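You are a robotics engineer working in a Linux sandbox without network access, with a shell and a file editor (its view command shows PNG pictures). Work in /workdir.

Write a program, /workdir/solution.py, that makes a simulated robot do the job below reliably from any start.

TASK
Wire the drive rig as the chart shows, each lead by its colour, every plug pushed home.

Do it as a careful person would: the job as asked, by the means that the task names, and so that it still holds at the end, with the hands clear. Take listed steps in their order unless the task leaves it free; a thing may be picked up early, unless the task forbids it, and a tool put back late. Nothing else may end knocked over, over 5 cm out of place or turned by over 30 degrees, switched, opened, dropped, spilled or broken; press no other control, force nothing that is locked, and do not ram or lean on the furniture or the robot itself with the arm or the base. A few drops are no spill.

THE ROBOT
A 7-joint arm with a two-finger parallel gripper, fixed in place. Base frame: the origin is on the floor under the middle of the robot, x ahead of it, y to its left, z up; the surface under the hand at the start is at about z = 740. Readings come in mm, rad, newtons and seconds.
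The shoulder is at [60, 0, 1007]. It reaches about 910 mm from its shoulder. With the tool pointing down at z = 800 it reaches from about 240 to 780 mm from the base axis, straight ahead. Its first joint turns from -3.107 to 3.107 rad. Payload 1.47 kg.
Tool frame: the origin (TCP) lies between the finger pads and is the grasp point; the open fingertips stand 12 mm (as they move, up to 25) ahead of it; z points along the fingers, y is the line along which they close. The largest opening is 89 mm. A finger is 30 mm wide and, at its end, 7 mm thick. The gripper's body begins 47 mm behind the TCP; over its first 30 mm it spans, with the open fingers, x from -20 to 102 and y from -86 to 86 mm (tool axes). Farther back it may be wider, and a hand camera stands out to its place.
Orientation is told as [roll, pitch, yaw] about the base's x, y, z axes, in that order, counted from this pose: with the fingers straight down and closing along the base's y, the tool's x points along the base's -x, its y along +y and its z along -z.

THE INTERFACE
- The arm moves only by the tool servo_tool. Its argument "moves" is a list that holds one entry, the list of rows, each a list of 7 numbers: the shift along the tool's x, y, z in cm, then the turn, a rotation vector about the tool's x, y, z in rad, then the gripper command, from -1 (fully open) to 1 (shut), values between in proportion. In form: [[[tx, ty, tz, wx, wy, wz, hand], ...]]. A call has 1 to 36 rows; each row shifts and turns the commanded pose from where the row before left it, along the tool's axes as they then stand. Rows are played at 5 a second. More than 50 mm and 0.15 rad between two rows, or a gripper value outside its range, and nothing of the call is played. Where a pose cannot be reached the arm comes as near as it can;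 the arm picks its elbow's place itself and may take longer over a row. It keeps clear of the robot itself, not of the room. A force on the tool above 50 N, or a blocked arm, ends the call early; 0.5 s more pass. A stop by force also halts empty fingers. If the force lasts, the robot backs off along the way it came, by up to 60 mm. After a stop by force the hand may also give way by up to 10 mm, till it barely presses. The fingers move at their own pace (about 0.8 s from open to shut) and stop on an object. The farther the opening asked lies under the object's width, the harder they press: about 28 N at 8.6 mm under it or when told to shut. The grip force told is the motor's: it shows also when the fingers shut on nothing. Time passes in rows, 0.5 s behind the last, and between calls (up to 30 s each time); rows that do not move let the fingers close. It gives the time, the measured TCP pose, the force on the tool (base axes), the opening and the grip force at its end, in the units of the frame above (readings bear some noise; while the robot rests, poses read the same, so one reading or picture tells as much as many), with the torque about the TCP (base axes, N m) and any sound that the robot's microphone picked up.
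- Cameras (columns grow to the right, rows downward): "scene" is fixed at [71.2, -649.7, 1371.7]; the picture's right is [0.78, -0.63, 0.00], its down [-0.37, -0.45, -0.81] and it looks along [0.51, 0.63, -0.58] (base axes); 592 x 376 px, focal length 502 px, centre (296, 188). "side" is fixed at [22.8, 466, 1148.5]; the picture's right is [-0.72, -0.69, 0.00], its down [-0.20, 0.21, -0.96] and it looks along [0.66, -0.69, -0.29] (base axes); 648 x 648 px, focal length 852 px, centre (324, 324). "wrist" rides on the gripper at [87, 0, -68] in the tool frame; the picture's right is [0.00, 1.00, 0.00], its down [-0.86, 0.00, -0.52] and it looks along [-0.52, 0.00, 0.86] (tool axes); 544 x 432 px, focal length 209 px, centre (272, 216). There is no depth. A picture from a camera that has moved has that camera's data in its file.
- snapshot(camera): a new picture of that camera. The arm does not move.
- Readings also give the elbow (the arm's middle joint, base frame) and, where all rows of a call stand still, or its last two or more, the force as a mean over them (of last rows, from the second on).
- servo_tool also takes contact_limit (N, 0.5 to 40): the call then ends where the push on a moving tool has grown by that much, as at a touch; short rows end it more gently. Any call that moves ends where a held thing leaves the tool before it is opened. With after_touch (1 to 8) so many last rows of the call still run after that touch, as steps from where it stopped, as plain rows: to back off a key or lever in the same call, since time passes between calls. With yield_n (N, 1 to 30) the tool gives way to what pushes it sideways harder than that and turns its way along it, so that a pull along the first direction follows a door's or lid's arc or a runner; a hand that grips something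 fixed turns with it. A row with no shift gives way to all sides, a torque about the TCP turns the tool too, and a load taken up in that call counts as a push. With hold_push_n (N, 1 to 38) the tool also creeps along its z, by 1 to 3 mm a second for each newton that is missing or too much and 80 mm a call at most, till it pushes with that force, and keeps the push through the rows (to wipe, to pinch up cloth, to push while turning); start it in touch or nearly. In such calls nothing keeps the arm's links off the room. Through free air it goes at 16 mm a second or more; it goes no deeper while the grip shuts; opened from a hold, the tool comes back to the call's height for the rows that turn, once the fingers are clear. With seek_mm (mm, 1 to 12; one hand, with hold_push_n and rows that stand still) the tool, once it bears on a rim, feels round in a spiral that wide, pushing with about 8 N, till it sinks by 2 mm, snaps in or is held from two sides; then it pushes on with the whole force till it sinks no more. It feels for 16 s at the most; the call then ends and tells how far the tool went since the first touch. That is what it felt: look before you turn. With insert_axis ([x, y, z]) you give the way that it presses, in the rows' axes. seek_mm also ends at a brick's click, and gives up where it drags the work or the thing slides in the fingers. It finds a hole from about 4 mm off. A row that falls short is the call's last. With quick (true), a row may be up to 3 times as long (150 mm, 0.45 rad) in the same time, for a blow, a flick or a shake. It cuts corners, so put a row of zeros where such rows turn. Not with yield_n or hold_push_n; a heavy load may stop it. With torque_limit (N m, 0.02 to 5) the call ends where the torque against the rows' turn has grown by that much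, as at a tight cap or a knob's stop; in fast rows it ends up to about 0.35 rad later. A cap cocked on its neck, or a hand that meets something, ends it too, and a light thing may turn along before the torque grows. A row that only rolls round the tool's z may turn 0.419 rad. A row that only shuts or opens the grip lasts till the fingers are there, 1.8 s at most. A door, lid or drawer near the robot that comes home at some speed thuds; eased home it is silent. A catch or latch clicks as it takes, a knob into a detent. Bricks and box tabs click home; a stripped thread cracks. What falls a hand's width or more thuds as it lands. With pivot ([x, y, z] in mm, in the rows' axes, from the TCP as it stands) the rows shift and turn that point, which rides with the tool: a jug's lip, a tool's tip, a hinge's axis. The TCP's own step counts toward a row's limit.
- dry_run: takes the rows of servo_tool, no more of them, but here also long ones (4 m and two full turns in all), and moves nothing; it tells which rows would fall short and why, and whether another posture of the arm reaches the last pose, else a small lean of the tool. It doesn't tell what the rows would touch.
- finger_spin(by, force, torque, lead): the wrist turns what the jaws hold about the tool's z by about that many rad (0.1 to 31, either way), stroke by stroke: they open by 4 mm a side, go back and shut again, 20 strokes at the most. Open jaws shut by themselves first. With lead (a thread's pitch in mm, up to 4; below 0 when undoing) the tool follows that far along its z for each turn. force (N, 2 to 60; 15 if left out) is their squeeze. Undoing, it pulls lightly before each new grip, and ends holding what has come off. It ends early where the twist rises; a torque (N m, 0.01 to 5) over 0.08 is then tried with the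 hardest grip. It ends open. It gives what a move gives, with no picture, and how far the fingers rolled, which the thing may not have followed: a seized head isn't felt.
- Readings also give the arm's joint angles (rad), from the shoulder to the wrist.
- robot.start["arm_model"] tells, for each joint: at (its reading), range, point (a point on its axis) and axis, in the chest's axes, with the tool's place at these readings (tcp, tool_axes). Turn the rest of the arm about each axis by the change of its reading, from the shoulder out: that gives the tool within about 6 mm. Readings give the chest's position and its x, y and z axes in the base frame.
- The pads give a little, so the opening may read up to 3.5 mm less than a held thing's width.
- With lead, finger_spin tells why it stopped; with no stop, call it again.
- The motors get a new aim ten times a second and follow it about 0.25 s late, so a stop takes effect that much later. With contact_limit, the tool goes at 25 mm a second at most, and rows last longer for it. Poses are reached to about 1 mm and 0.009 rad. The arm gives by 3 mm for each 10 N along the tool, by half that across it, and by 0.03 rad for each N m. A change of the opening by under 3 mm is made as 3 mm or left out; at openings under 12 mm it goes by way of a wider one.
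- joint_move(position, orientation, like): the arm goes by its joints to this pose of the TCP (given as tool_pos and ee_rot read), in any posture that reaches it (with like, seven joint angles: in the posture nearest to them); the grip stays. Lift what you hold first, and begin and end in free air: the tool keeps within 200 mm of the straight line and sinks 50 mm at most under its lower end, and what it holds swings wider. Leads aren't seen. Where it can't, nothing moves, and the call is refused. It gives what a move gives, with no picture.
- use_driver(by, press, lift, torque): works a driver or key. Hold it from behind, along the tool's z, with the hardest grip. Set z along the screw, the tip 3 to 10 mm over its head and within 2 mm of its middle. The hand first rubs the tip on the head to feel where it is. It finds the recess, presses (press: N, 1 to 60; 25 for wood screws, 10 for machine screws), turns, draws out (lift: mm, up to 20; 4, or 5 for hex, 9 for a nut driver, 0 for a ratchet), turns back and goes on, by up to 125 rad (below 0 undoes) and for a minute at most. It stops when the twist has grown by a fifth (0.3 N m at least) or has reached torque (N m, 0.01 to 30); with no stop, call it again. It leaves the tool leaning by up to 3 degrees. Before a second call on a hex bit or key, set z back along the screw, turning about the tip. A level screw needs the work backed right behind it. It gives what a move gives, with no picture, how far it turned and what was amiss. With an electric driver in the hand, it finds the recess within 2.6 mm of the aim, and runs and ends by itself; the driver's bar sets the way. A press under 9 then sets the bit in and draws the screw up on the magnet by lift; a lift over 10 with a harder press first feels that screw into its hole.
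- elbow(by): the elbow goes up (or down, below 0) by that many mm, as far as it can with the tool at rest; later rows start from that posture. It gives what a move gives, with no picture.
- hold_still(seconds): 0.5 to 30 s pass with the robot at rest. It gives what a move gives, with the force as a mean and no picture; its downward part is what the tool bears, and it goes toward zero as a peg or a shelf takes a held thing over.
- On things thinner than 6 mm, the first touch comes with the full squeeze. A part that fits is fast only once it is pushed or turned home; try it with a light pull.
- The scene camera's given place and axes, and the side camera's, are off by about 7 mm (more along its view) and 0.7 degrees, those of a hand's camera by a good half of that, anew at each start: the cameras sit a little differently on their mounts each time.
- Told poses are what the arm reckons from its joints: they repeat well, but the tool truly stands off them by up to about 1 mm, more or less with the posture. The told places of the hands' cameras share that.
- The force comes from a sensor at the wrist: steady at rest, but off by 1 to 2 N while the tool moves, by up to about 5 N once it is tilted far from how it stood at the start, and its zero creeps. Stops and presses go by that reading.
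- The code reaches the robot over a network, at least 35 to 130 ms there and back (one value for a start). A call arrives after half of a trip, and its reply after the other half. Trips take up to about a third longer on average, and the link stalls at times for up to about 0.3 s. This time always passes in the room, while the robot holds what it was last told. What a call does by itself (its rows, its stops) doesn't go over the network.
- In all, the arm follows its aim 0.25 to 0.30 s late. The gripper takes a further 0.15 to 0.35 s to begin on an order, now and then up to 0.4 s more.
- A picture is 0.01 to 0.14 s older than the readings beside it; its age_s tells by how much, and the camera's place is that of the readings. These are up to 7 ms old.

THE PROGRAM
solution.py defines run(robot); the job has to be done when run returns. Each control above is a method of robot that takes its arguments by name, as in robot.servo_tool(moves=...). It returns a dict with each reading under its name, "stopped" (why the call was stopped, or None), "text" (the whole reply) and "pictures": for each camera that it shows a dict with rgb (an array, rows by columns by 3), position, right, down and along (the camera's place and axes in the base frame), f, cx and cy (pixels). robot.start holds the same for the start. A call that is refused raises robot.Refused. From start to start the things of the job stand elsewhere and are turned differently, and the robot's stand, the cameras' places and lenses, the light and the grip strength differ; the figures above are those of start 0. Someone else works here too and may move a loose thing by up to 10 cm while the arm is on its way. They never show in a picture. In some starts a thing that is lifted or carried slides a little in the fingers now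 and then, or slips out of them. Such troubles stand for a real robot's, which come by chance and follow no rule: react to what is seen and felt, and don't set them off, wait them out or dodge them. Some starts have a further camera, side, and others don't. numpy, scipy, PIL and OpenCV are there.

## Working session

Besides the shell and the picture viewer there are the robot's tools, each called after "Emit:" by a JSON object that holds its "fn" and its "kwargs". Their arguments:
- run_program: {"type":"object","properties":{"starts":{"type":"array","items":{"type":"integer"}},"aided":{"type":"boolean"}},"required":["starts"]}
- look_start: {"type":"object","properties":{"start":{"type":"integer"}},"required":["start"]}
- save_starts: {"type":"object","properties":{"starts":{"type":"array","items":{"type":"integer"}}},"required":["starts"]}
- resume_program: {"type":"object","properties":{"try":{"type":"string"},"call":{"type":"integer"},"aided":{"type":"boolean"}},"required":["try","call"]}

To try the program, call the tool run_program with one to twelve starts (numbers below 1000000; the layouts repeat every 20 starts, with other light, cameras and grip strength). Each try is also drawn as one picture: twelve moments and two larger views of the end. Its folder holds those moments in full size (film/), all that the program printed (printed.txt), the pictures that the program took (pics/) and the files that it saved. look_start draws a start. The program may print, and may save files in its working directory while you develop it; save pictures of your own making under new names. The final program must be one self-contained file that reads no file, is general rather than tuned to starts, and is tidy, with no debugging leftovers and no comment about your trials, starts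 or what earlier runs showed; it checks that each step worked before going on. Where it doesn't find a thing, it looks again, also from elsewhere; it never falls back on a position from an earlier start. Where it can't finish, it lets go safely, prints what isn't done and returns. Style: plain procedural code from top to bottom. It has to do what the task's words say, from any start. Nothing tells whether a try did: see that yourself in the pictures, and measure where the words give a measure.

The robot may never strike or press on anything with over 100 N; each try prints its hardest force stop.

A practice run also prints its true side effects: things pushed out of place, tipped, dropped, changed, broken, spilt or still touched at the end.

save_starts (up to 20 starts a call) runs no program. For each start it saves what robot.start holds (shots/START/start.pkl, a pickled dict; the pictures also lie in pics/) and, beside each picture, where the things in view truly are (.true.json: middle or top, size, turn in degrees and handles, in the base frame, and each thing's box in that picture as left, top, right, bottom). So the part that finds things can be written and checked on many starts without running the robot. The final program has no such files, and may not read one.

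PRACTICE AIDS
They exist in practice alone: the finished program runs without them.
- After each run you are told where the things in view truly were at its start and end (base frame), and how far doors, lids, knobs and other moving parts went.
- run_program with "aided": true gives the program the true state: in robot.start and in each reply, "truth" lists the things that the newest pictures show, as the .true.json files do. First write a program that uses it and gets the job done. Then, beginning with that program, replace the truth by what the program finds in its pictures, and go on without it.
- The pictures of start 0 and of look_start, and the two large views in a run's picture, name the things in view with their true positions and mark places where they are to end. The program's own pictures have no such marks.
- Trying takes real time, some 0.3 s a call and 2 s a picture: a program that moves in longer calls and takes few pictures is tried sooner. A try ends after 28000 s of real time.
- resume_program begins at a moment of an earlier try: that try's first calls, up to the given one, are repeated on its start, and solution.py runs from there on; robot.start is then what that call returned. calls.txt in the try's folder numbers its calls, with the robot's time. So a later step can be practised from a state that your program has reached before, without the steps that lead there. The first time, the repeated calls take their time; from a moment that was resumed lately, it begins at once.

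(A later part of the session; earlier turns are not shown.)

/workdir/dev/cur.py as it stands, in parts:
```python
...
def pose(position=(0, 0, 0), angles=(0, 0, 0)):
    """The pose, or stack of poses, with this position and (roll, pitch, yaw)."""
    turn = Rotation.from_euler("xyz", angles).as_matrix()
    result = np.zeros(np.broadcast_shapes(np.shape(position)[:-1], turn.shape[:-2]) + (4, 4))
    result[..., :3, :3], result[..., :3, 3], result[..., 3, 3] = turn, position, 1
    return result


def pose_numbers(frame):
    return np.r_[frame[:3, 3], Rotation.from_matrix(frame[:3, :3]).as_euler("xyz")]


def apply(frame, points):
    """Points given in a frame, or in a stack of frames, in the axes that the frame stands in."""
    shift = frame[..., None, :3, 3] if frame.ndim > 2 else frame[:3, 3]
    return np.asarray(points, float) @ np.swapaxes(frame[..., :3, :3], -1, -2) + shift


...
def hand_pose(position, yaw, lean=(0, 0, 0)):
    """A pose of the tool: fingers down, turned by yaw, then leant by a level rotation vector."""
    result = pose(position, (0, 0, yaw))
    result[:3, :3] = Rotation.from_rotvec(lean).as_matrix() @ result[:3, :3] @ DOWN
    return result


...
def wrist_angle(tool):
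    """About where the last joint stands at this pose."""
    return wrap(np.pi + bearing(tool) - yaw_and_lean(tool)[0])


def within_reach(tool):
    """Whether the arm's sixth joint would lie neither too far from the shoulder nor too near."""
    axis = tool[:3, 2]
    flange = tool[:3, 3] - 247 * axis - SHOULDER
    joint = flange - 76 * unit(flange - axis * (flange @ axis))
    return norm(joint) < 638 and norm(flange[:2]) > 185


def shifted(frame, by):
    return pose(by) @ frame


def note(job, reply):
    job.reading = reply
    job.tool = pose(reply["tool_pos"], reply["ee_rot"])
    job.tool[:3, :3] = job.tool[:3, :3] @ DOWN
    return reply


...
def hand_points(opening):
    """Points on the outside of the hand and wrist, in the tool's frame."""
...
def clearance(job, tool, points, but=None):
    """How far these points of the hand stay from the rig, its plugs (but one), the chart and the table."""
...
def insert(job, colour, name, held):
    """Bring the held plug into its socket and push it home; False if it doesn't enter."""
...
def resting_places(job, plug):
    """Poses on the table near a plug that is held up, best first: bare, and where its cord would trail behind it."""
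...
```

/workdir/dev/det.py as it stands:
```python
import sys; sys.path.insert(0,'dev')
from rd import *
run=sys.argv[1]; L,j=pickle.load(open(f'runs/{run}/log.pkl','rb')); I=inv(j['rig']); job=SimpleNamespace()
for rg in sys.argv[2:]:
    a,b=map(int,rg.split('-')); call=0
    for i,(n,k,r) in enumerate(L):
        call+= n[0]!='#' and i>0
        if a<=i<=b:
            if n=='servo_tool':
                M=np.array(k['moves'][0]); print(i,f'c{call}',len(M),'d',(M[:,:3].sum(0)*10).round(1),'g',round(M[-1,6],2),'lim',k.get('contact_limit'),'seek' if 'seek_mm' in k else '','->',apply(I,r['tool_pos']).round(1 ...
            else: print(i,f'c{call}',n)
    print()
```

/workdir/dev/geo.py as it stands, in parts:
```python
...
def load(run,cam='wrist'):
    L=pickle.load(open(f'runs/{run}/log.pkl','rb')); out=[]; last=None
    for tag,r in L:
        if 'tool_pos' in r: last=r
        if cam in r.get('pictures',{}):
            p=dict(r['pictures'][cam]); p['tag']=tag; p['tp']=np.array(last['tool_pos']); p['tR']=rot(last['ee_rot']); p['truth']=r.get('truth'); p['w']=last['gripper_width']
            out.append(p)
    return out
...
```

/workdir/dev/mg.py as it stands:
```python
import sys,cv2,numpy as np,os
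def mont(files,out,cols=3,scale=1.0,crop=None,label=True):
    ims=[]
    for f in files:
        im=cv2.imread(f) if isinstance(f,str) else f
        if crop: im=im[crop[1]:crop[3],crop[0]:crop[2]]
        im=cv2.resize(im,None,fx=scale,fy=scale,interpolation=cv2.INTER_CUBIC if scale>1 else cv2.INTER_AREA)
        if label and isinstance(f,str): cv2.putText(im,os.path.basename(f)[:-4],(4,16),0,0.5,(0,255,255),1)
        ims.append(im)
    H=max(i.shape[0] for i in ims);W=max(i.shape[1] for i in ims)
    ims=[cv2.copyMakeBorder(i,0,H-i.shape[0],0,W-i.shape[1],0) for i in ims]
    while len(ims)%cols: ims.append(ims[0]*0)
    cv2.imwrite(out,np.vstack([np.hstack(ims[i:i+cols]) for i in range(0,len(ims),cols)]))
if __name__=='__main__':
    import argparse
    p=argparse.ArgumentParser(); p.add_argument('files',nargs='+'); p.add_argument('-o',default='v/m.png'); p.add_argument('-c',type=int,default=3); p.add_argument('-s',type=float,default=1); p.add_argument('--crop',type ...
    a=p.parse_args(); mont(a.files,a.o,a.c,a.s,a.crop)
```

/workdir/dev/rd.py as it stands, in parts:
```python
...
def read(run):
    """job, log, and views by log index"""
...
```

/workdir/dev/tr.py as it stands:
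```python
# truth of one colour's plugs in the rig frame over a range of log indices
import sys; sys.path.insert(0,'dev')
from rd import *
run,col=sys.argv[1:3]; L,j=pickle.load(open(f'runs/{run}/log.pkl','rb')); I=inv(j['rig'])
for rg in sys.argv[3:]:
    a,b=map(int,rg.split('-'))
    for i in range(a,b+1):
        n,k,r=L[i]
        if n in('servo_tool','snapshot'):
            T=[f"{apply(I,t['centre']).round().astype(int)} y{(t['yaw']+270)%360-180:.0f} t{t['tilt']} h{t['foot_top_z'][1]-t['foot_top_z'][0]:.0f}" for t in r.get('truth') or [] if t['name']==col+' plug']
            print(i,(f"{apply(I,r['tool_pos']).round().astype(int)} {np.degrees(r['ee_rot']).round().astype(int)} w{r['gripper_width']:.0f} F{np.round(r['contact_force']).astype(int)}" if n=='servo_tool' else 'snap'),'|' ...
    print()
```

```bash
cd /workdir && cat src/d_rig.py src/e_plug.py; cat dev/wrap.py dev/mk.sh dev/xp.py
```

```text
# ---------------------------------------------------------------- the rig and the chart

def spot_rig(job, view):
    """The rig's rough pose from the colours of its tops, and how well they match."""
    measure_colour_cast(job, [view], grid(np.arange(350, 750, 10), np.arange(-500, 300, 10), [TABLE_Z]))
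    grey, table = colour_map(job, view, "grey"), colour_map(job, view, "table")
    light = view.rgb.mean(-1) / np.median(view.rgb.mean(-1)[table > 0.5])
    marks = [
        (colour_map(job, view, "yellow"), np.r_[grid([3, 53], range(280, 346, 12), [72]),
                                                grid(range(4, 56, 12), [279, 343], [72])]),
        (grey * ramp(light, 1.1, 1.5), grid([4, 76], range(144, 250, 17), [74])),
        (grey, grid([4, 35, 66], range(-105, 110, 30), [80])),
        (1 - table, grid([4, 40], range(-252, -152, 24), [72])),
        (table, np.r_[grid([-14], range(-250, 350, 50), [0]), grid([10, 45], [366], [72])]),
        (table, np.r_[grid([90], range(-100, 110, 50), [85]), grid([95], range(150, 350, 48), [74])]),
    ]

    def score(numbers):
        rigs = pose(np.c_[numbers[:, :2], np.full(len(numbers), TABLE_Z)], numbers[:, 2:] * [0, 0, 1])
        return np.mean([sample(image, project(view, apply(rigs, points))).mean(1) for image, points in marks], 0)

    tries = grid(np.arange(280, 720, 8), np.arange(-520, 250, 8), np.arange(-0.3, 0.31, 0.06))
    (x, y, yaw), match = climb(score, tries[np.argsort(-score(tries))[:4]], (5, 5, 0.03), 15)
    return pose((x, y, TABLE_Z), (0, 0, yaw)), match


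def find_rig(job):
    """Look over the table from high up until the rig is seen."""
    for x, y in ((480, -100), (480, 120), (420, -320), (580, -100)):
        view = look_from(job, hand_pose((x, y, 1100), np.arctan2(y, x - SHOULDER[0]) + 0.3))
        rig, match = spot_rig(job, view)
        if match > 0.65:
            job.rig = rig
            return True
    return False


def survey(job):
    """Pictures of the rig from all sides; the first four look at its front panels."""
    stations = [((-55, -130, 110), 0.7, (0, 0, 0)), ((-55, 30, 110), 0.9, (0, 0.3, 0)),
                ((-45, 290, 120), 0.4, (0.25, 0, 0)), ((-50, 200, 135), -0.7, (0, 0, 0)),
                ((0, 20, 160), -1.5, (0, -0.3, 0)), ((70, 160, 200), np.pi, (0, -0.35, 0)),
                ((70, -110, 200), np.pi, (0, -0.35, 0)), ((-20, -60, 150), 2.0, (-0.3, 0, 0))]
    views = {}
    for index in (0, 1, 2, 7, 6, 5, 4, 3):
        views[index] = look_from(job, job.rig @ hand_pose(*stations[index]))
    return [views[index] for index in sorted(views)]


def match_features(job, views):
    """Pairs of rays that meet, from features matched on the table, the panels and the tops."""
    sift, pairs = cv2.SIFT_create(contrastThreshold=0.02), []
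    planes = [((-170, 380, 5), (0, -0.7, 0), (0.7, 0, 0), (980, 600)),
              ((0, 360, 95), (0, -0.5, 0), (0, 0, -0.5), (1280, 200)),
              ((-20, 370, 73), (0, -0.5, 0), (0.5, 0, 0), (1300, 260))]
    for corner, right, down, (width, height) in planes:
        steps = np.array([right, down])
        spots = apply(job.rig, corner + np.stack(np.meshgrid(range(width), range(height)), -1) @ steps)
        found = []
        for index, view in enumerate(views):
            flat = sample(view.rgb.mean(-1) + 1, project(view, spots), method=cv2.INTER_CUBIC)
            inside = cv2.erode(np.uint8(flat > 0), np.ones((15, 15)))
            keys, marks = sift.detectAndCompute(np.uint8(np.clip(flat * 105 / np.median(view.rgb), 0, 255)), inside)
            if len(keys) > 2:
                places = np.array([key.pt for key in keys]) - 0.25
                found.append((index, places, marks, rays(view, project(view, apply(job.rig, corner + places @ steps)))))
        for (one, places, marks, ways), (other, places2, marks2, ways2) in combinations(found, 2):
            for best, next_best in cv2.BFMatcher().knnMatch(marks, marks2, k=2):
                here, there = best.queryIdx, best.trainIdx
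                if best.distance < 0.7 * next_best.distance and norm(places[here] - places2[there]) < 50:
                    pairs.append([one, other, *ways[here], *ways2[there]])
    return np.array(pairs).reshape(-1, 8)


def calibrate(job, views):
    """Find how the camera sits on its mount, so that matched rays meet."""
    pairs = match_features(job, views)
    one, other = pairs[:, 0].astype(int), pairs[:, 1].astype(int)
    told = np.array([view.told for view in views])

    def misses(error):
        cameras = told @ pose(error[:3], error[3:])
        first = np.einsum("nij,nj->ni", cameras[one, :3, :3], pairs[:, 2:5])
        second = np.einsum("nij,nj->ni", cameras[other, :3, :3], pairs[:, 5:8])
        base = cameras[other, :3, 3] - cameras[one, :3, 3]
        scale = np.hypot(norm(np.cross(base, first), axis=1), norm(np.cross(base, second), axis=1))
        return np.r_[(np.cross(first, second) * base).sum(1) / scale * views[0].focal, error[:3] / 20, error[3:] / 0.05]

    error = np.zeros(6)
    for tolerance in (2.0, 0.4):
        error = least_squares(misses, error, loss="cauchy", f_scale=tolerance, x_scale=[1] * 3 + [0.005] * 3).x
    job.mount_error = pose(error[:3], error[3:])
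    for view in views:
        view.camera = view.told @ job.mount_error


def fit_sockets(job, views):
    """The rig's exact pose from its dark sockets, and how well they match."""
    inner, outer = [], []
    for name, (y, width, height) in SOCKETS.items():
        if not name.startswith("motor"):
            angles = np.arange(12) * np.pi / 6
            ring = np.c_[np.zeros(12), np.cos(angles), np.sin(angles)]
            ring /= 1 if width == height else np.abs(ring).max(1, keepdims=True)
            inner.append([0, y, SOCKET_Z] + ring * [0, width / 2 - 0.8, height / 2 - 0.8])
            outer.append([0, y, SOCKET_Z] + ring * [0, width / 2 + 0.8, height / 2 + 0.8])
    rims = np.concatenate(inner + outer)
    images = [np.log(view.rgb.mean(-1) + 10) for view in views]

    def score(numbers):
        points = apply(job.rig @ pose(numbers[:, :3], numbers[:, 3:] * [0, 0, 1]), rims)
        total = 0
        for view, image in zip(views, images):
            dark, light = np.split(sample(image, project(view, points), np.nan), 2, axis=1)
            total += np.tanh(2 * np.nan_to_num(light - dark)).mean(1)
        return total / len(views)

    tries = np.array(list(product(np.arange(-18, 19, 2.0), np.arange(-18, 19, 2.0), (-4, 0, 4),
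                                  np.arange(-0.04, 0.041, 0.01))))
    best, match = climb(score, tries[np.argsort(-score(tries))[:6]], (1.5, 1.5, 1.5, 0.006))
    return job.rig @ pose(best[:3], (0, 0, best[3])), match


def find_chart(job, views):
    """Measure where the chart's lower edge stands behind the rig, if these views show it."""
    xs, ys = np.arange(130, 480, 2.0), np.arange(-500, 600, 5.0)
    points = grid(xs, ys, [0])
    white, seen = np.zeros(len(points)), np.zeros(len(points))
    for view in views:
        light = view.rgb.mean(-1)
        table = colour_map(job, view, "table")
        card = colour_map(job, view, "grey") * ramp(light / np.median(light[table > 0.5]), 1.0, 1.25)
        pixels = project(view, apply(job.rig, points))
        clear = ~hidden(apply(inv(job.rig), view.camera[:3, 3]), points, UNITS + [[-8] * 3, [8] * 3])
        white += sample(card, pixels) * clear
        seen += sample(card + table, pixels) * clear
    state = np.where(seen > 0.5, 2 * white / np.maximum(seen, 0.5) - 1, 0).reshape(len(xs), len(ys))
    edges = np.array([state[i:i + 8].mean(0) - state[i - 4:i].mean(0) for i in range(4, len(xs) - 8)])
    foot = np.c_[xs[4 + edges.argmax(0)], ys][edges.max(0) > 1.5]
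    lines = [(slope, offset) for slope in np.arange(-0.6, 0.6, 0.02) for offset in foot[:, 0] - slope * foot[:, 1]]
    fits = [np.abs(foot[:, 0] - slope * foot[:, 1] - offset) < 4 for slope, offset in lines]
    foot = foot[max(fits, key=np.sum)] if fits else foot
    if len(foot) >= 30:
        slope, offset = np.polyfit(foot[:, 1], foot[:, 0], 1)
        job.chart = job.rig @ pose((offset, 0, 0), (0, CHART_LEAN, -np.arctan(slope)))
        job.chart_box = np.array([[[0, foot[0, 1] - 40, -50], [200, foot[-1, 1] + 40, CHART_HEIGHT]]])


# ---------------------------------------------------------------- seeing plugs

def plug_boxes(colour):
    """The body, the nose and the nose's tip."""
    body = np.array(BODY[colour]) / 2
    boxes = [[-body, body]]
    for length, width, height in NOSE[colour]:
        start = boxes[-1][1][0]
        boxes.append([(start, -width / 2, -height / 2), (start + length, width / 2, height / 2)])
    return np.array(boxes)


def nose_length(colour):
    return sum(length for length, _, _ in NOSE[colour])


def plug_edges(colour):
    """Points along a plug's edges, with the way each edge runs, its two faces, its radius and its part."""
    axes, edges = np.eye(3), []
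    for index, (low, high) in enumerate(plug_boxes(colour)[:1 if colour == "red" else None]):
        radius, part, counts = [(ROUNDING, "body", (7, 5, 4)), (0, "nose", (3, 4, 2)), (0, "nose", (0, 4, 0))][index]
        for along, first, second in product(range(3), (-1, 1), (-1, 1)):
            faces = first * axes[along - 1], second * axes[along - 2]
            if index < 2 or second > 0 and along == 2 or first > 0 and along == 1:
                for step in np.linspace(-1, 1, 2 * counts[along] + 1)[1::2]:
                    point = (low + high) / 2 + ((high - low) / 2 - radius) * (sum(faces) + step * axes[along])
                    edges.append((point, axes[along], *faces, radius, part))
    rods = [(-15.0, 3.7, "tail"), (-18.0, 3.2, "tail"), (-21.0, 2.7, "tail")]
    rods += [(x, 2.75, "nose") for x in (13.5, 15.5, 17.5, 19.5)] if colour == "red" else []
    for (x, radius, part), side in product(rods, (-1, 1)):
        edges.append((x * axes[0], side * axes[0], np.zeros(3), np.zeros(3), radius, part))
    if colour == "red":
        edges += [(19.75 * axes[0], side * axes[1], axes[0], -axes[0], 2.75, "nose") for side in (-1, 1)]
    return [np.array(column) for column in zip(*edges)]


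def outline_match(view, image, colour, edges, plugs, coarse):
    """For each pose of a plug, how well its edges lie on those of a picture (colours and colour map)."""
    points, along, face, other_face, radius, part = edges
    to_camera = inv(view.camera) @ plugs
    eye = inv(to_camera)[:, None, :3, 3]
    pixel = norm(eye, axis=-1, keepdims=True) / view.focal
    sight = unit(eye - points)
    across = np.cross(along, sight)
    length = norm(across, axis=-1)
    across = unit(across) * np.where((across * (face + other_face)).sum(-1, keepdims=True) < 0, -1, 1)
    facing, other_facing = (sight * face).sum(-1), (sight * other_face).sum(-1)
    rim, fold = facing * other_facing <= 0, ramp(np.minimum(facing, other_facing), 0.08, 0.3)
    spots = points + radius[:, None] * np.where(rim[..., None], across, unit(face + other_face))
    boxes = plug_boxes(colour)
    length *= (part == "body") | ~hidden(eye, spots, boxes[:1 if colour == "red" else None] + [[0.4], [-0.4]])

    def at(spots):
        return sample(image, to_pixels(view, apply(to_camera, spots)))

    def mean(values, weights):
        return (values * weights * length).sum(1) / ((weights * length).sum(1) + 1)

    reach = across * pixel
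    coloured = at(spots - 1.8 * reach)[..., 3] - at(spots + 2.8 * reach)[..., 3]
    body = at(grid([-9, -3, 3], [-3, 3], [0]))[..., 3].mean(1)
    nose = at(grid([19, 22], [0], [0]))[..., 3].mean(1)
    match = mean(coloured, rim * (part == "body")) + 0.3 * mean(coloured, part == "tail") + 0.4 * (body - 1) - 0.25 * nose
    if coarse:
        return match
    step = norm(at(spots - 0.7 * reach)[..., :3] - at(spots + 0.7 * reach)[..., :3], axis=-1)
    sharp = step / (step + 0.35)
    return (0.6 * match + mean(sharp * coloured.clip(0), rim * (part == "body"))
            + 0.7 * mean(sharp, (rim + fold) * (part == "nose"))
            + ((sharp - 0.25) * fold * length * (part == "body")).sum(1) / 30)


def plug_matcher(job, views, colour):
    """A function that tells how well plug poses agree with these views."""
    edges = plug_edges(colour)
    images = [np.dstack([view.rgb / np.median(view.rgb), colour_map(job, view, colour)]) for view in views]

    def match(plugs, coarse=False):
        return np.mean([outline_match(view, image, colour, edges, plugs, coarse)
                        for view, image in zip(views, images)], 0)
    return match


def fit_loose_plug(job, views, colour, near):
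    """The pose of the plug that lies near this point, and how well it matches."""
    match = plug_matcher(job, views, colour)
    corners = grid(*plug_boxes(colour)[0].T * 0.95)

    def score(numbers, coarse=False):
        plugs = pose(numbers[:, :3], numbers[:, 3:])
        height = apply(plugs, corners)[..., 2].min(1) - job.rig[2, 3]
        tilt = np.hypot(np.sin(2 * numbers[:, 3]) / 2, numbers[:, 4])
        return (match(plugs, coarse) + 0.05 * np.minimum(height + 0.5, 0)
                - 0.015 * np.log1p((tilt / 0.04) ** 2) - 0.03 * np.log1p(height ** 2)
                - 0.04 * np.sin(numbers[:, 3]) ** 2)

    random = np.random.default_rng(0)
    tries = random.normal([*near, 0, 0, 0], [3, 3, 3, 0.4, 0.3, 0], (3000, 6))
    tries[:, 5] = random.uniform(-np.pi, np.pi, len(tries))
    rough, _ = climb(lambda numbers: score(numbers, True), tries[np.argsort(-score(tries, True))[:5]],
                     (2, 2, 2, 0.3, 0.2, 0.2), 10, 50)
    starts = [[*rough[:3], roll, *rough[4:]] for roll in (-0.8, -0.4, 0, 0.4, 0.8, np.pi / 2)]
    best, _ = climb(score, starts, (0.8, 0.8, 1.2, 0.12, 0.12, 0.05), 22, 40)
    plug = pose(best[:3], best[3:])
    return plug, match(plug[None])[0]


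def fit_held_plug(job, view, colour, expected):
    """The pose of the plug in the tool's frame, and how well it matches."""
    match = plug_matcher(job, [view], colour)

    def held(numbers):
        return pose(expected[:3, 3] + numbers[..., :3]) @ pose((0, 0, 0), numbers[..., 3:] * [0, 1, 0]) @ (
            pose(-expected[:3, 3]) @ expected @ pose((0, 0, 0), numbers[..., 3:] * [1, 0, 1]))

    def score(numbers):
        doubt = np.log1p((numbers / [1.5, 1, 1.5, 0.1, 0.05, 0.03]) ** 2).sum(1)
        return match(view.tool @ held(numbers)) - 0.02 * doubt

    tries = np.random.default_rng(0).normal(0, [5, 0.7, 4, 0.15, 0.3, 0.03], (3000, 6))
    starts = np.r_[np.zeros((1, 6)), tries[np.argsort(-score(tries))[:4]]]
    best, _ = climb(score, starts, (1, 0.5, 1, 0.08, 0.06, 0.02), 25, 50)
    return held(best), match(view.tool @ held(best[None]))[0]


def spot_plugs(job, views, colour):
    """Points where the views show a patch of this colour as thick as a plug that isn't plugged in yet."""
    depths = [cv2.distanceTransform(np.uint8(colour_map(job, view, colour) > 0.5), cv2.DIST_L2, 5) for view in views]
    view, to_rig, spots = views[0], inv(job.rig), []
    eye = apply(to_rig, view.camera[:3, 3])
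    smooth = cv2.GaussianBlur(depths[0], (0, 0), 1.5)
    for row, column in np.argwhere((smooth == cv2.dilate(smooth, np.ones((9, 9)))) & (smooth > 1.3)):
        way = (to_rig @ view.camera)[:3, :3] @ rays(view, np.array([column, row], float))
        if way[2] > -0.3:
            continue
        line = eye + np.outer((np.arange(7, 110, 2.0) - eye[2]) / way[2], way)
        if min([np.inf] + [norm(line - seat(name)[:3, 3], axis=1).min() for name in job.plugged & set(WIRING[colour])]) < 14:
            continue
        line = line[~hidden(eye, line, UNITS) & (np.abs(line[:, :2] - [100, 40]) < [300, 520]).all(1)]
        if job.chart is not None and len(line):
            line = line[box_distance(apply(inv(job.chart) @ job.rig, line), job.chart_box) > 3]
        if len(line):
            points = apply(job.rig, line if len(views) > 1 else line[:1])
            thickness = np.min([(sample(depth, project(each, points)) - 1) * apply(inv(each.camera), points)[:, 2]
                                / each.focal for each, depth in zip(views, depths)], 0)
            best = np.argmax(thickness - 0.01 * points[:, 2])
            if 4 < thickness[best] < 18 and all(norm(points[best] - other) > 15 for other in spots):
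                spots.append(points[best])
    return spots


def seat(name):
    """The pose, in the rig's frame, of a plug that is home in this socket."""
    return pose((-12.5, SOCKETS[name][0], SOCKET_Z))




# ================================================================ development logging
import pickle as _pickle, traceback as _tb, time as _time
_LOG = []
class _Proxy:
    def __init__(s, r):
        s._r = r; s.start = r.start; s.Refused = r.Refused; _LOG.append(('start', {}, _strip(r.start)))
    def __getattr__(s, n):
        f = getattr(s._r, n)
        def g(**k):
            if _LOG and _CLOCK() > 1300: raise RuntimeError('time cap')
            r = f(**k); _LOG.append((n, k, _strip(r))); return r
        return g
def _CLOCK():
    return next(l[2]['clock'] for l in _LOG[::-1] if l[0][0] != '#' and 'clock' in l[2])
def _strip(r):
    r = dict(r)
    r['pictures'] = {c: {k: v for k, v in p.items() if k != 'rgb'} for c, p in r.get('pictures', {}).items()}
    return r
def _trace(name):
    f = globals()[name]
    def g(*a, **k):
        n0 = len(_LOG); r = f(*a, **k)
        keep = lambda x: [v if isinstance(v, (str, int, float, tuple, bool, np.bool_, type(None))) or (isinstance(v, np.ndarray) and v.size < 100) else ([getattr(q, 'n', None) for q in v] if isinstance(v, list) else getattr(v, 'n', None)) for v in x]
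        if name == 'plan_grasps':
            _LOG.append(('#' + name, dict(args=keep(a), n0=n0), r[:1])); return r
        if name == 'find_plug':
            _LOG.append(('#' + name, dict(args=keep(a), n0=n0), (r[0], None))); return r
        if name == 'make_view': r.n = len(_LOG) - 1; return r
        _LOG.append(('#' + name, dict(args=keep(a), n0=n0), keep([r])[0])); return r
    globals()[name] = g
for _n in ['make_view', 'spot_rig', 'fit_sockets', 'calibrate', 'find_chart', 'fit_plug', 'fit_loose_plug', 'fit_held_plug', 'plan_grasps', 'reachable', 'press_in', 'pick_up', 'insert', 'push_home', 'lay_down', 'gap_to_panel', 'deliver', 'slide_clear', 'follow_cord', 'ease_posture', 'connect', 'find_plug', 'carry']:
    if _n in globals(): _trace(_n)
_JOB = []
_new_job = new_job
def new_job(robot):
    j = _new_job(robot); _JOB.append(j); return j
_run = run
def run(robot):
    try:
        _run(_Proxy(robot))
    except Exception:
        print(_tb.format_exc()[-300:])
    finally:
        j = {k: v for k, v in vars(_JOB[0]).items() if k not in ('robot', 'reading', 'lens', 'recent_views')} if _JOB else {}
        _pickle.dump((_LOG, j), open('log.pkl', 'wb'))
        print('cpu', round(_time.process_time()), 'calls', sum(l[0][0] != '#' for l in _LOG), 'pics', sum(l[0] == 'snapshot' for l in _LOG))
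cd /workdir; cat src/[a-g]_*.py > dev/cur.py; cat dev/cur.py dev/wrap.py > solution.py
# usage: python3 dev/xp.py RUN experiment.py [nolog] -> solution.py with the job state of RUN
import sys,pickle,numpy as np,subprocess
subprocess.run('cat src/[a-g]_*.py > dev/cur.py',shell=True)
L,j=pickle.load(open(f'runs/{sys.argv[1]}/log.pkl','rb'))
st={k:j[k].tolist() for k in('rig','mount_error','colour_cast','chart','chart_box') if j.get(k) is not None}
pre=f"\n\nSTATE={st!r}\ndef restore(robot,grip=1.0):\n    job=new_job(robot); job.grip=grip\n    for k,v in STATE.items(): setattr(job,k,np.array(v))\n    return job\n"
open('solution.py','w').write(open('dev/cur.py').read()+pre+open(sys.argv[2]).read()+open('dev/wrap.py').read())
```

```bash
cd /workdir && cat dev/rd.py dev/t13.py dev/br.py
```

```text
import sys,pickle,glob,cv2,numpy as np; sys.path.insert(0,'dev')
from cur import *
from mg import mont
np.set_printoptions(suppress=True,precision=3,linewidth=200)
def read(run):
    """job, log, and views by log index"""
    L,j=pickle.load(open(f'runs/{run}/log.pkl','rb'))
    job=new_job(SimpleNamespace(start=L[0][2])); vars(job).update(j)
    files=[f for f in sorted(glob.glob(f'runs/{run}/pics/*_wrist.png'),key=lambda f:int(f.split('/')[-1].split('_')[0]))][1:]
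    V={}; k=0
    for i,(n,a,r) in enumerate(L):
        if n[0]=='#': continue
        if 'tool_pos' in r: note(job,r)
        if n=='snapshot' and 'wrist' in r['pictures']:
            p=dict(r['pictures']['wrist']); p['rgb']=cv2.imread(files[k])[...,::-1]; v=make_view(job,p); v.file=files[k]; v.truth=r.get('truth'); v.n=i; v.width=job.reading['gripper_width']; V[i]=v; k+=1
    v=next(iter(V.values())); job.lens=SimpleNamespace(mount=inv(v.tool)@v.camera,focal=v.focal,centre=v.centre)
    return job,L,V
def bgr(v): return np.ascontiguousarray(v.rgb[...,::-1]).astype(np.uint8)
def overlay(v,colour,T,s=5,half=36,centre=None,gam=0.75):
    c=np.round(project(v,T[:3,3] if centre is None else centre)).astype(int)
    im=cv2.getRectSubPix(bgr(v),(2*half+1,2*half+1),(float(c[0]),float(c[1])))
    im=cv2.resize(im,None,fx=s,fy=s,interpolation=cv2.INTER_CUBIC); im=(255*(im/255.)**gam).astype(np.uint8)
    eye=apply(inv(T),v.camera[:3,3])
    for lo,hi in plug_boxes(colour):
        P=grid(*np.array([lo,hi]).T); U=(project(v,apply(T,P))-c+half+.5)*s-.5
        for i in range(8):
            for b in(1,2,4):
                if i&b: continue
                vis=any((eye[a]>hi[a] if i&(4>>a) else eye[a]<lo[a]) for a in range(3) if (4>>a)!=b)
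                if vis: cv2.line(im,tuple(np.int32(U[i]*16)),tuple(np.int32(U[i|b]*16)),(255,0,255),1,cv2.LINE_AA,4)
    return im
def truth_plugs(L,colour,upto=None):
    out=[]
    for n,a,r in L[:upto]:
        if n[0]!='#':
            for t in r.get('truth') or []:
                if t['name']==colour+' plug' and not any(norm(np.array(t['centre'])-c['centre'])<2 for c in out): out.append(t)
    return out
OFF={'blue':-2,'green':-2,'orange':-0.5,'red':0.5}
def true_centre(t,colour):
    a=np.radians(t['yaw']+90); return np.array(t['centre'])+OFF[colour]*np.array([np.cos(a),np.sin(a),0])
import sys,time; sys.path.insert(0,'dev')
from rd import *; from sh import fits
for run,ks in (('013_start13',(83,641,158,300)),('013_start7',(357,45,120,230))):
    job,L,V=read(run); F=fits(L); job.plugged=set() if run.endswith('7') else {'drive POWER','drive SPEED'}
    for k in ks:
        i,A,(T,m)=[f for f in F if f[0]<=k][-1]; vs=[V[n] for n in A[1]]; out=[]
        for job.misses in (0,1,3):
            G=plan_grasps(job,A[2],WIRING[A[2]][0],T,vs,8); q=pose_numbers(inv(G[0][1])@T@pose(angles=(np.pi,0,0)))
            out.append(f"{G[0][0]:.1f} op{G[0][2]:.0f} {q[:3].round()} {np.degrees(q[3:]).round()} bare {bare_table(job,vs,footprint(job,*G[0][1:3])).mean():.2f}")
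        print(run[-7:],k,len(vs),' | '.join(out))
# brief timeline: one line per fetch
import sys; sys.path.insert(0,'dev')
from rd import *
from an import tp
def brief(run,t0=0,t1=1e9):
    L,j=pickle.load(open(f'runs/{run}/log.pkl','rb')); I=inv(j['rig']); job=SimpleNamespace(); clock=0; line=''; print('==',run,'rig',j['rig'][:2,3].round()); nl=0; lastfit=None
    def flush():
        nonlocal line
        if line and t0<=clock<=t1: print(line)
        line=''
    for i,(n,a,r) in enumerate(L):
        if n[0]!='#':
            clock=r.get('clock',clock)
            if 'tool_pos' in r: note(job,r)
            if n=='servo_tool':
                if r['stopped'] and ('50 N' in r['stopped'] or 'block' in r['stopped'] or 'left' in r['stopped']): line+=f" !![{i}]{r['stopped'][15:60]}"
                if 'hold_push_n' in a: line+=' seek'
                if r.get('heard'): line+=f" <{r['heard']}>"
            if n=='joint_move': line+=' JM'
            continue
        A=a['args']
        if n=='#fit_loose_plug': nl+=1; lastfit=r
        elif n=='#find_plug':
            flush(); line=f"[{i}] t{clock:.0f} {A[1]} ({nl} fits)"; nl=0
            if r[0] is None: line+=' NOT FOUND'
            else: q=pose_numbers(I@r[0]); line+=f" at {q[:3].round().astype(int)} rpy {np.degrees(q[3:]).round().astype(int)} m{lastfit[1]:.1f}"
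        elif n=='#plan_grasps': line+=f" g{r[0][0]:.0f}/{r[0][2]:.0f}" if r else ' NOGRASP'
        elif n=='#reachable' and not r: line+=' unr'
        elif n=='#pick_up': line+=f" pick w{job.reading['gripper_width']}" if r is not None else f" MISS[{i}]"; nl=0
        elif n=='#fit_held_plug': line+=f" held{r[1]:.1f}"
        elif n=='#carry' and not r: line+=f' CARRYFAIL[{i}]'
        elif n=='#insert': line+=f" {A[2]}:{'in' if r else 'FAIL[%d]'%i}"
        elif n=='#lay_down': line+=f" laid{apply(I,job.tool[:3,3]).round().astype(int)}"
        elif n=='#press_in': line+=' PRESS'
        elif n=='#gap_to_panel': line+=f" gap{'None' if r is None else round(r,1)}"
    flush(); print('end',clock)
if __name__=='__main__':
    for s in sys.argv[1:]:
        p=s.split(':'); brief(p[0],*map(float,p[1:]))
```

View /workdir/runs/014_start15/film/05_303s.png

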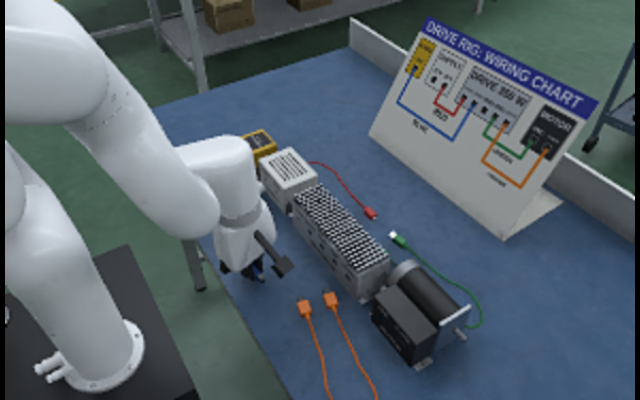

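```bash
cd /workdir && cat > dev/t15.py <<'E'
import sys,time; sys.path.insert(0,'dev')
from rd import *
from collections import Counter
for run,k,col,pl in (('014_start15',132,'blue',{'speed OUT'}),('014_start19',None,'blue',{'speed OUT'}),('014_start19',-1,'green',{'speed OUT','drive ENC'})):
    job,L,V=read(run); job.plugged=pl
    picks=[i for i,l in enumerate(L) if l[0]=='#pick_up' and l[2] is not None and l[1]['args'][1]==col]
    if k is None: k=picks[1]
    if k==-1: k=picks[2]
    held=L[k][2][0]
    note(job,L[k+1][2]); job.recent_views=[V[i] for i in sorted(V) if i<=k+2][-5:]
    hand, empty_hand = hand_points(job.reading["gripper_width"] + 10), hand_points(30)
    roll = np.arctan2(held[2, 1], -held[2, 2]); left = np.clip(roll, -0.85, 0.85) - roll
    print(run,k,'roll',roll,'left',left,'wrist',wrist_angle(job.tool),job.reading['joint angles'])
    def lowered(tool):
        height = min(apply(tool, hand)[:, 2].min() - 1 - 4 * abs(left), (tool @ held)[2, 3] - 8)
        return shifted(tool, (0, 0, job.rig[2, 3] - height))
    P=resting_places(job, job.tool @ held); print(len(P))
    for r in (left,np.pi-left):
        C=Counter()
        for place in P[::3]:
            tool = lowered(place @ pose(angles=(r, 0, 0)) @ inv(held)); ng= place @ hand_pose((-5, 0, 19), np.pi)
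            C[(within_reach(tool),within_reach(ng),abs(wrist_angle(tool) - wrist_angle(job.tool)) < 2,clearance(job, tool, hand)>8,clearance(job, ng, empty_hand)>8)]+=1
        print(r,{''.join('01'[int(b)] for b in k):v for k,v in C.items()}, clearance(job,tool,hand), pose_numbers(inv(job.rig)@tool))
E
python3 dev/t15.py
```

```text
014_start15 132 roll 1.5695723135410247 left -0.7195723135410247 wrist 1.3849789485993984 [-0.079, -0.255, 0.187, 2.922, 0.014, 0.482, 1.407]
1840
-0.7195723135410247 {'01101': 172, '11100': 46, '01100': 11, '11101': 142, '11000': 5, '11001': 111, '00101': 61, '10101': 24, '10001': 42} 5.323486765848823 [-272.937  156.707   35.323   -2.29    -0.061    1.787]
3.8611649671308177 {'11101': 321, '11100': 56, '11000': 4, '01000': 2, '11001': 30, '01001': 74, '10101': 96, '10001': 13, '00001': 18} 5.144171172009834 [-299.154  149.03    35.305    2.287   -0.06     1.925]
014_start19 109 roll -1.569058209401068 left 0.7190582094010681 wrist 1.188514566944587 [-0.119, 0.063, -0.374, 2.578, 0.089, 0.525, 1.11]
1840
0.7190582094010681 {'11101': 447, '11100': 50, '01100': 2, '11001': 67, '11000': 3, '01001': 39, '10101': 4, '00001': 2} 5.179892853611538 [-298.601  202.301   34.483    2.292    0.       1.684]
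2.422534444188725 {'11101': 304, '11100': 52, '01101': 134, '11001': 115, '11000': 3, '10101': 2, '00101': 1, '10001': 3} 4.925815237436645 [-270.363  205.509   34.462   -2.288    0.       1.684]
014_start19 632 roll 0.0803610757944009 left 0.0 wrist -1.615191886978046 [0.298, 0.031, -0.874, 2.786, -0.265, 0.01, -1.382]
1625
0.0 {'11111': 315, '11100': 34, '11101': 8, '11110': 4, '11010': 3, '11000': 3, '11011': 175} 31.77890926191477 [-271.469 -138.129   31.061   -3.061    0.003   -1.498]
3.141592653589793 {'11101': 318, '11100': 38, '11000': 6, '11001': 175, '01101': 5} -2.000000000000057 [-267.764 -137.86   303.759    0.08    -0.003   -1.499]
```

```bash
cd /workdir && python3 dev/br.py 014_start18 014_start7 014_start22 014_start16
```

```text
== 014_start18 rig [ 459. -225.]
[33] t45 blue (1 fits) at [-73  91   7] rpy [ -1  -1 -61] m1.6 g1/25 g0/25 pick w15.0 held1.2 seek !![58]2: the force on the tool passed its limit at  <snap> speed OUT:in gap1.0
[77] t101 blue (1 fits) at [-115   69    7] rpy [  0   2 -64] m1.6 g1/25 g0/25 pick w14.7 held1.2 <snap> drive SPEED:in gap0.5
[122] t153 orange (1 fits) at [-79 -72   7] rpy [ 1  0 78] m1.7 g0/30 g0/30 pick w19.9 held1.5 seek <snap> motor POWER:in gap-0.6
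[168] t207 orange (1 fits) at [-126  -65    7] rpy [-1  2 84] m1.7 g1/30 g1/30 pick w19.9 held1.5 seek <snap> drive MOTOR:in gap0.6
[214] t259 green (1 fits) at [147 -19   7] rpy [-1  0 71] m1.5 g1/25 g1/25 pick w15.0 held1.3 seek <snap> drive ENC:in gap-0.0
[262] t328 green (1 fits) at [172 -21  10] rpy [-50  -1  18] m1.5 g6/52 g6/52 pick w41.6 laid[174 -36  53]
[294] t378 green (1 fits) at [172  24   7] rpy [ 0  0 17] m1.6 g1/25 g1/25 pick w14.7 held1.2 <snap> motor ENC:in gap-0.2
[341] t446 red (1 fits) at [156  93   8] rpy [   1    4 -129] m1.5 g0/25 g1/25 pick w15.0 held1.4 seek <snap> drive POWER:in gap1.1
[390] t519 red (1 fits) at [153 140   9] rpy [ -3   5 -77] m1.4 g1/25 g1/25 pick w15.0 held1.4 seek <snap> supply 24 V:in gap1.3 gap0.3 gap0.1 gap0.3 gap0.2 gap-0.4 gap-0.3 gap1.0 gap0.0
end 597.6
== 014_start7 rig [ 409. -226.]
[33] t49 blue (1 fits) at [-73  20   7] rpy [  0   2 -75] m1.7 g1/25 g1/25 pick w15.2 held1.3 seek <snap> speed OUT:in gap2.5
[79] t112 blue (1 fits) at [-127    9    8] rpy [  86    2 -104] m1.5 g6/51 g6/24 pick w14.0 laid[-125   15   59]
[109] t163 blue (1 fits) at [-128    9    7] rpy [  90   -1 -103] m1.5 g9/24 g9/24 pick w14.0 laid[-127   16   59]
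[139] t206 blue (1 fits) at [-128   10    7] rpy [  89    0 -104] m1.6 g12/24 g12/24 pick w14.0 laid[-124   14   58]
[169] t254 blue (1 fits) at [-128   10    7] rpy [  90    0 -103] m1.6 g15/24 g15/24 pick w14.0 laid[-127   15   60]
[199] t307 blue (1 fits) at [-129   11    7] rpy [  89    0 -106] m1.6 g18/24 g18/24 pick w14.0 laid[-126   16   59]
[229] t357 blue (1 fits) at [-115    8    7] rpy [  -1    0 -106] m1.6 g1/25 g1/25 pick w14.8 held1.3 <snap> drive SPEED:in gap-0.1
[275] t409 orange (1 fits) at [ -31 -113    7] rpy [ 0  1 95] m1.7 g6/52 g6/52 pick w41.2 laid[-105  -48   57]
[307] t459 orange (1 fits) at [-90 -52   9] rpy [ -2   8 109] m1.8 g1/30 g1/30 pick w20.0 held1.6 seek motor POWER:FAIL[332] held1.6 seek motor POWER:FAIL[342] laid[ -68 -290   58]
[360] t541 orange (1 fits) at [ -25 -287    7] rpy [ -1   1 -55] m1.8 g12/52 g12/52 pick w40.8 laid[ -32 -330   55]
[392] t591 orange (1 fits) at [ -24 -316    7] rpy [  0   0 -69] m1.8 g1/30 g1/30 pick w20.0 held1.6 seek <snap> motor POWER:in gap-0.8
[438] t649 orange (1 fits) at [ -82 -115    7] rpy [ 0  0 76] m1.8 g1/30 g1/30 pick w20.0 held1.6 seek <snap> drive MOTOR:in gap0.2 JM
[486] t713 green (1 fits) at [116 -72   7] rpy [  1   0 109] m1.6 g7/51 g7/51 pick w39.6 laid[152  17  57]
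[518] t765 green (1 fits) at [143   2   9] rpy [ -2   9 114] m1.4 g1/25 g1/25 pick w15.2 held1.4 <snap> drive ENC:in gap-0.3
[563] t830 green (1 fits) at [151 -44  12] rpy [ 2 22 73] m1.4 g1/25 g1/25 pick w15.2 held1.3 <snap> motor ENC:in gap-0.1
[611] t900 red (1 fits) at [135  71   7] rpy [  0   1 -97] m1.5 g3/26 g3/26 pick w15.6 held1.5 seek <snap> drive POWER:in gap1.6
[662] t983 red (1 fits) at [151 137   7] rpy [  0   5 -66] m1.5 g1/25 g1/25 pick w15.2 held1.4 seek supply 24 V:FAIL[690] held1.4 seek <snap> supply 24 V:in gap0.3 gap2.0 gap0.6 gap-0.9 gap0.9 gap-0.4 gap0.3 gap0.8 gap-0.0
end 1079.9
== 014_start22 rig [360. -26.]
[36] t66 blue (1 fits) at [-30 105   7] rpy [  0   0 -94] m1.7 g7/52 g7/52 pick w40.8 laid[-97  49  58]
[68] t116 blue (1 fits) at [-72  44   8] rpy [   5    3 -112] m1.7 g1/26 g1/25 pick w15.6 held1.2 <snap> speed OUT:in gap1.1
[123] t190 blue (3 fits) at [-79 106   7] rpy [  1   0 -98] m1.7 g0/25 g0/25 pick w14.8 held1.3 seek <snap> drive SPEED:in gap0.7
[171] t248 orange (1 fits) at [-71 -20   7] rpy [-1  1 81] m1.7 g2/31 g2/31 pick w20.4 held1.5 <snap> motor POWER:in gap-0.1
[216] t311 orange (1 fits) at [-118  -13    6] rpy [ 0  0 83] m1.9 g1/30 g1/30 pick w20.0 held1.6 seek drive MOTOR:FAIL[242] held1.6 seek <snap> drive MOTOR:in gap0.5
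[272] t390 green (1 fits) at [ 111 -112    7] rpy [  0   1 123] m1.5 g12/51 g12/51 MISS[288]
[298] t483 green (1 fits) at [ 110 -114    7] rpy [  0   0 122] m1.5 g15/51 g15/51 MISS[314] JM
[326] t571 green (1 fits) at [152 -86   8] rpy [  0   2 124] m1.6 g1/25 g1/26 pick w15.2 held1.3 <snap> drive ENC:in gap0.7
[371] t640 green (1 fits) at [ 146 -198   10] rpy [ 1 15 69] m1.6 g8/52 g8/52 pick w30.4 laid[ 178 -135   63]
[403] t699 green (1 fits) at [ 176 -119   11] rpy [ 3 17 53] m1.5 g1/25 g1/25 pick w15.2 !![420]11: the held thing left the tool; the command <thud> CARRYFAIL[421]
[432] t738 green (1 fits) at [ 161 -134   16] rpy [-1 29 49] m1.5 g1/25 g1/25 pick w15.2 held1.3 seek <snap> motor ENC:in gap-2.4 JM
[482] t814 red (1 fits) at [100  72   7] rpy [   0    1 -106] m1.6 g10/47 g8/48 pick w36.4 laid[164 -31  59]
[515] t876 red (1 fits) at [146 -15   8] rpy [   1    6 -100] m1.5 g1/25 g0/25 pick w15.2 held1.4 seek <snap> drive POWER:in gap0.9
[563] t951 red (2 fits) at [140  42  10] rpy [  1  13 -61] m1.4 g0/25 g1/25 pick w15.2 held1.4 seek <snap> supply 24 V:in gap1.3 gap1.2 gap-0.3 gap-0.8 gap0.7 gap-0.4 gap-1.9 gap1.4 gap1.3
end 1028.8
== 014_start16 rig [ 409. -125.]
[36] t69 blue (1 fits) at [-81  59   9] rpy [  -5    3 -116] m1.6 g0/25 g1/25 pick w14.8 held1.1 <snap> speed OUT:in gap0.8
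[86] t139 blue (2 fits) at [-125   78    7] rpy [   0    0 -117] m1.6 g1/25 g1/25 pick w15.2 held1.2 <snap> drive SPEED:in gap0.8
[132] t197 orange (1 fits) at [-96 -38   8] rpy [ 1 -1 77] m1.7 g0/30 g0/30 pick w20.0 held1.5 seek <snap> motor POWER:in gap-0.4 JM
[176] t267 orange (1 fits) at [-143  -29    8] rpy [ 1 -1 80] m1.8 g0/30 g0/30 pick w20.0 held1.5 <snap> drive MOTOR:in gap0.1
[221] t320 green (1 fits) at [155 -35   6] rpy [ 0  0 96] m1.5 g1/25 g1/25 pick w15.2 held1.3 seek <snap> drive ENC:in gap1.3
[269] t398 green (1 fits) at [169 -17   8] rpy [92  5 41] m1.5 g6/24 g6/24 pick w14.0 laid[164 -24  59]
[299] t461 green (1 fits) at [169 -18   9] rpy [-79   1  41] m1.5 g9/51 g9/50 pick w39.6 laid[184 -20  57]
[329] t526 green (1 fits) at [170 -18  10] rpy [106   3  39] m1.4 g12/51 g12/50 pick w39.6 laid[184 -61  56]
[361] t576 green (1 fits) at [156  -5  11] rpy [-57   8  44] m1.4 g16/52 g16/51 pick w40.0 laid[169  -7  59]
[391] t622 green (1 fits) at [156  -5  11] rpy [-53   8  44] m1.4 g17/28 g17/28 pick w16.4 held1.2 seek <snap> motor ENC:in gap0.9
[443] t698 red (1 fits) at [109 102   8] rpy [ -1   3 -71] m1.5 g6/48 g6/48 pick w36.0 laid[168  51  57]
[475] t743 red (1 fits) at [153  56   7] rpy [  0   2 -63] m1.5 g1/25 g1/25 pick w14.8 held1.4 seek <snap> drive POWER:in gap1.3
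[520] t819 red (1 fits) at [145 127   7] rpy [  0   3 -57] m1.5 g1/25 g1/25 pick w15.2 held1.3 seek <snap> supply 24 V:in gap0.0 gap1.0 gap-0.2 gap0.0 gap0.7 gap1.1 gap-0.1 gap1.1 gap0.3
end 903.0
```

```bash
cd /workdir && python3 dev/det.py 014_start18 52-66; python3 - <<'E'
import pickle
L,j=pickle.load(open('/workdir/runs/014_start18/log.pkl','rb'))
for i in (57,58): print(L[i][1]); print(L[i][2]['text'][:900])
E
python3 dev/tr.py 014_start18 blue 55-62; python3 dev/det.py 014_start22 415-423;  python3 dev/tr.py 014_start22 green 412-423; cat runs/014_start22/printed.txt
```

```text
52 c36 #fit_held_plug
53 c37 4 d [13.2 -0.3 25.6] g 1.0 lim 10  -> [-42.7 310.6  60.4] [  0.1  -1.6 179.8] F [0.3, -0.4, -0.1] w 15.0 t 79.8  
54 c38 3 d [ 7.3 -0.4  0.2] g 1.0 lim 10  -> [-34.3 311.   59.9] [  0.1  -1.6 179.3] F [0.0, -0.6, -0.2] w 15.0 t 81.0  
55 c39 9 d [12.9 -0.1 -0.5] g 1.0 lim 9  -> [-28.  311.   60.8] [  0.1  -1.5 179.3] F [-2.3, -1.0, 2.4] w 14.7 t 83.0 stopped in row 7: the force on the tool changed by as much as was asked; th 
56 c40 3 d [0. 0. 0.] g 1.0 lim None seek -> [-20.4 310.3  62.3] [  0.5  -3.7 179.5] F [-1.4, 0.2, 0.4] w 14.7 t 86.0 stopped in row 3: it sank and bears again, or is held from two sides; the c 
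57 c41 6 d [12.5 -0.1 -0.8] g 1.0 lim 32  -> [-19.1 310.3  62.8] [  0.6  -5.2 179.8] F [-21.3, 0.2, 2.6] w 14.7 t 87.7  
58 c42 2 d [ 4.  -0.  -0.4] g 1.0 lim 32  -> [-15.1 310.3  62. ] [  0.6  -5.3 179.8] F [-2.1, -0.5, -0.2] w 14.7 t 89.0 stopped in row 2: the force on the tool passed its limit at 50 N (the readi snap
59 c42 #push_home
60 c42 #insert
61 c43 2 d [0. 0. 0.] g 0.44 lim None  -> [-15.2 309.9  62. ] [  0.1  -5.6 179.9] F [-2.2, -1.9, 0.5] w 24.8 t 90.4  
62 c44 4 d [ -1.5  -0.  -30. ] g 0.44 lim None  -> [-14.  310.8  92.1] [  0.5  -5.8 179.9] F [0.3, -0.8, 0.2] w 24.8 t 91.8  
63 c44 #deliver
64 c45 7 d [-102.6    0.6  -31. ] g 0.44 lim None  -> [-109.7  311.   129.6] [  0.1   0.2 179.9] F [-0.1, -0.7, 0.5] w 24.8 t 93.8  
65 c46 snapshot
66 c46 #gap_to_panel

{'moves': [[[0.20827112934109096, -0.0015570347433097708, -0.01336213543992244, -1.2796905136482464e-19, 6.762723642603138e-18, -3.7009636449318693e-19, 1.0], [0.20827112934107958, -0.0015570347433083499, -0.01336213543992244, -1.2796905136482464e-19, 6.762723642603138e-18, -3.7009636449318693e-19, 1.0], [0.20827112934108527, -0.0015570347433083499, -0.013362135439911072, -1.2796905136482464e-19, 6.762723642603138e-18, -3.7009636449318693e-19, 1.0], [0.20827112934108527, -0.0015570347433097708, -0.01336213543992244, -1.2796905136482464e-19, 6.762723642603138e-18, -3.7009636449318693e-19, 1.0], [0.20827112934108527, -0.0015570347433069287, -0.01336213543992244, -1.2796905136482464e-19, 6.762723642603138e-18, -3.7009636449318693e-19, 1.0], [0.20827112934109096, -0.0015570347433083499, -0.013362135439911072, -1.2796905136482464e-19, 6.762723642603138e-18, -3.7009636449318693e-19, 1.0]]], 'yield_n': 1.5, 'contact_limit': 32}
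clock: 87.7
tool_pos: [439.7, 85.1, 802.2]
ee_rot: [0.011, -0.091, 3.138]
contact_force: [-21.3, 0.2, 2.6]
torque: [0.08, 0.24, -0.02]
gripper_width: 14.7
grip_force: 27.6
joint angles: [-0.902, 0.211, 1.105, 2.443, -0.278, 0.716, 0.426]
elbow: [149.0, -37.0, 1288.1]
joints allow a turn about the tool's z of: [2.793, -4.014]
chest position: [-0.5, 0.1, 1007.1]
chest axes: [[1.0, 0.0, 0.0005], [0.0, 1.0, 0.0], [-0.0005, 0.0, 1.0]]
{'moves': [[[0.19917155311615034, -0.0004073324517037236, -0.01818038804798334, 1.2891071999007942e-18, 2.503718304944182e-18, -8.163157094074898e-20, 1.0], [0.19917155311615034, -0.00040733245170514464, -0.01818038804798334, 1.2891071999007942e-18, 2.503718304944182e-18, -8.163157094074898e-20, 1.0]]], 'yield_n': 1.5, 'contact_limit': 32}
clock: 89.0
tool_pos: [443.7, 85.1, 801.4]
ee_rot: [0.011, -0.093, 3.138]
contact_force: [-2.1, -0.5, -0.2]
torque: [0.02, -0.24, 0.03]
gripper_width: 14.7
grip_force: 28.2
joint angles: [-0.883, 0.229, 1.086, 2.428, -0.295, 0.721, 0.436]
elbow: [152.9, -40.0, 1287.1]
joints allow a turn about the tool's z of: [2.793, -4.014]
chest position: [-0.0, 0.1, 1007.1]
chest axes: [[1.0, 0.0, 0.0], [0.0, 1.0, 0.0], [0.0, 0.0, 1.0]]
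heard: snap
stops so far: 1, the hardest at 50 N
stopped in row 2: the force on the tool passed its limit at 50 N (the readings are from after the stop); the commanded pose is now the measured one
55 [-28 311  61] [  0  -1 179] w15 F[-2 -1  2] | [-114   67    8] y-63 t90 h14 ; [-22 311  43] y-1 t90 h15 
56 [-20 310  62] [  1  -4 180] w15 F[-1  0  0] | [-114   67    8] y-63 t90 h14 ; [-15 310  44] y-1 t88 h16 
57 [-19 310  63] [  1  -5 180] w15 F[-21   0   3] | [-114   67    8] y-63 t90 h14 ; [-14 310  44] y0 t86 h17 
58 [-15 310  62] [  1  -5 180] w15 F[-2  0  0] | [-114   67    8] y-63 t90 h14 ; [-11 310  44] y0 t88 h16 snap
61 [-15 310  62] [  0  -6 180] w25 F[-2 -2  0] | [-114   67    8] y-63 t90 h14 ; [-11 310  44] y0 t88 h15 
62 [-14 311  92] [  1  -6 180] w25 F[ 0 -1  0] | [-114   67    8] y-63 t90 h14 ; [-11 310  44] y0 t88 h15 

415 c266 8 d [-0.4 -0.5 19.4] g 0.44 lim 5  -> [ 175.9 -120.4   30.4] [  -2.2  -13.  -128.2] F [-0.2, -0.1, 0.2] w 25.6 t 720.1  
416 c267 2 d [0. 0. 0.] g 1.0 lim None  -> [ 175.8 -120.5   30.4] [  -2.2  -13.  -128.2] F [0.0, -0.1, 0.5] w 15.2 t 721.5  
417 c267 #pick_up
418 c268 5 d [  0.   0. -20.] g 1.0 lim 8  -> [ 179.3 -117.6   50.4] [  -2.1  -13.  -128.2] F [0.0, -0.1, 0.0] w 15.2 t 723.1  
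419 c268 #follow_cord
420 c269 36 d [-250.1  -52.2  -46.5] g 1.0 lim 7  -> [ 164.  -120.8  134.2] [  -1.   -12.  -131.7] F [0.5, 0.2, 0.2] w 0.0 t 727.7 stopped in row 11: the held thing left the tool; the commanded pose is now  thud
421 c269 #carry
422 c269 #deliver
423 c269 #ease_posture

413 [ 178 -117   74] [  -2  -12 -128] w26 F[0 0 0] | [ 176 -117   11] y-128 t72 h28 ; [-12 -41  42] y0 t90 h14 
414 [ 179 -117   48] [  -2  -13 -128] w26 F[0 0 0] | [ 176 -117   11] y-128 t72 h28 ; [-12 -41  42] y0 t90 h14 
415 [ 176 -120   30] [  -2  -13 -128] w26 F[0 0 0] | [ 176 -117   11] y-128 t72 h28 ; [-12 -41  42] y0 t90 h14 
416 [ 176 -121   30] [  -2  -13 -128] w15 F[0 0 0] | [ 176 -118   11] y-129 t72 h29 ; [-12 -41  42] y0 t90 h14 
418 [ 179 -118   50] [  -2  -13 -128] w15 F[0 0 0] | [ 179 -115   31] y-129 t72 h29 ; [-12 -41  42] y0 t90 h14 
420 [ 164 -121  134] [  -1  -12 -132] w0 F[0 0 0] | [ 161 -132   15] y-130 t60 h37 ; [-12 -41  42] y0 t90 h14 thud

All four leads are plugged in.
cpu 286 calls 396 pics 99
```

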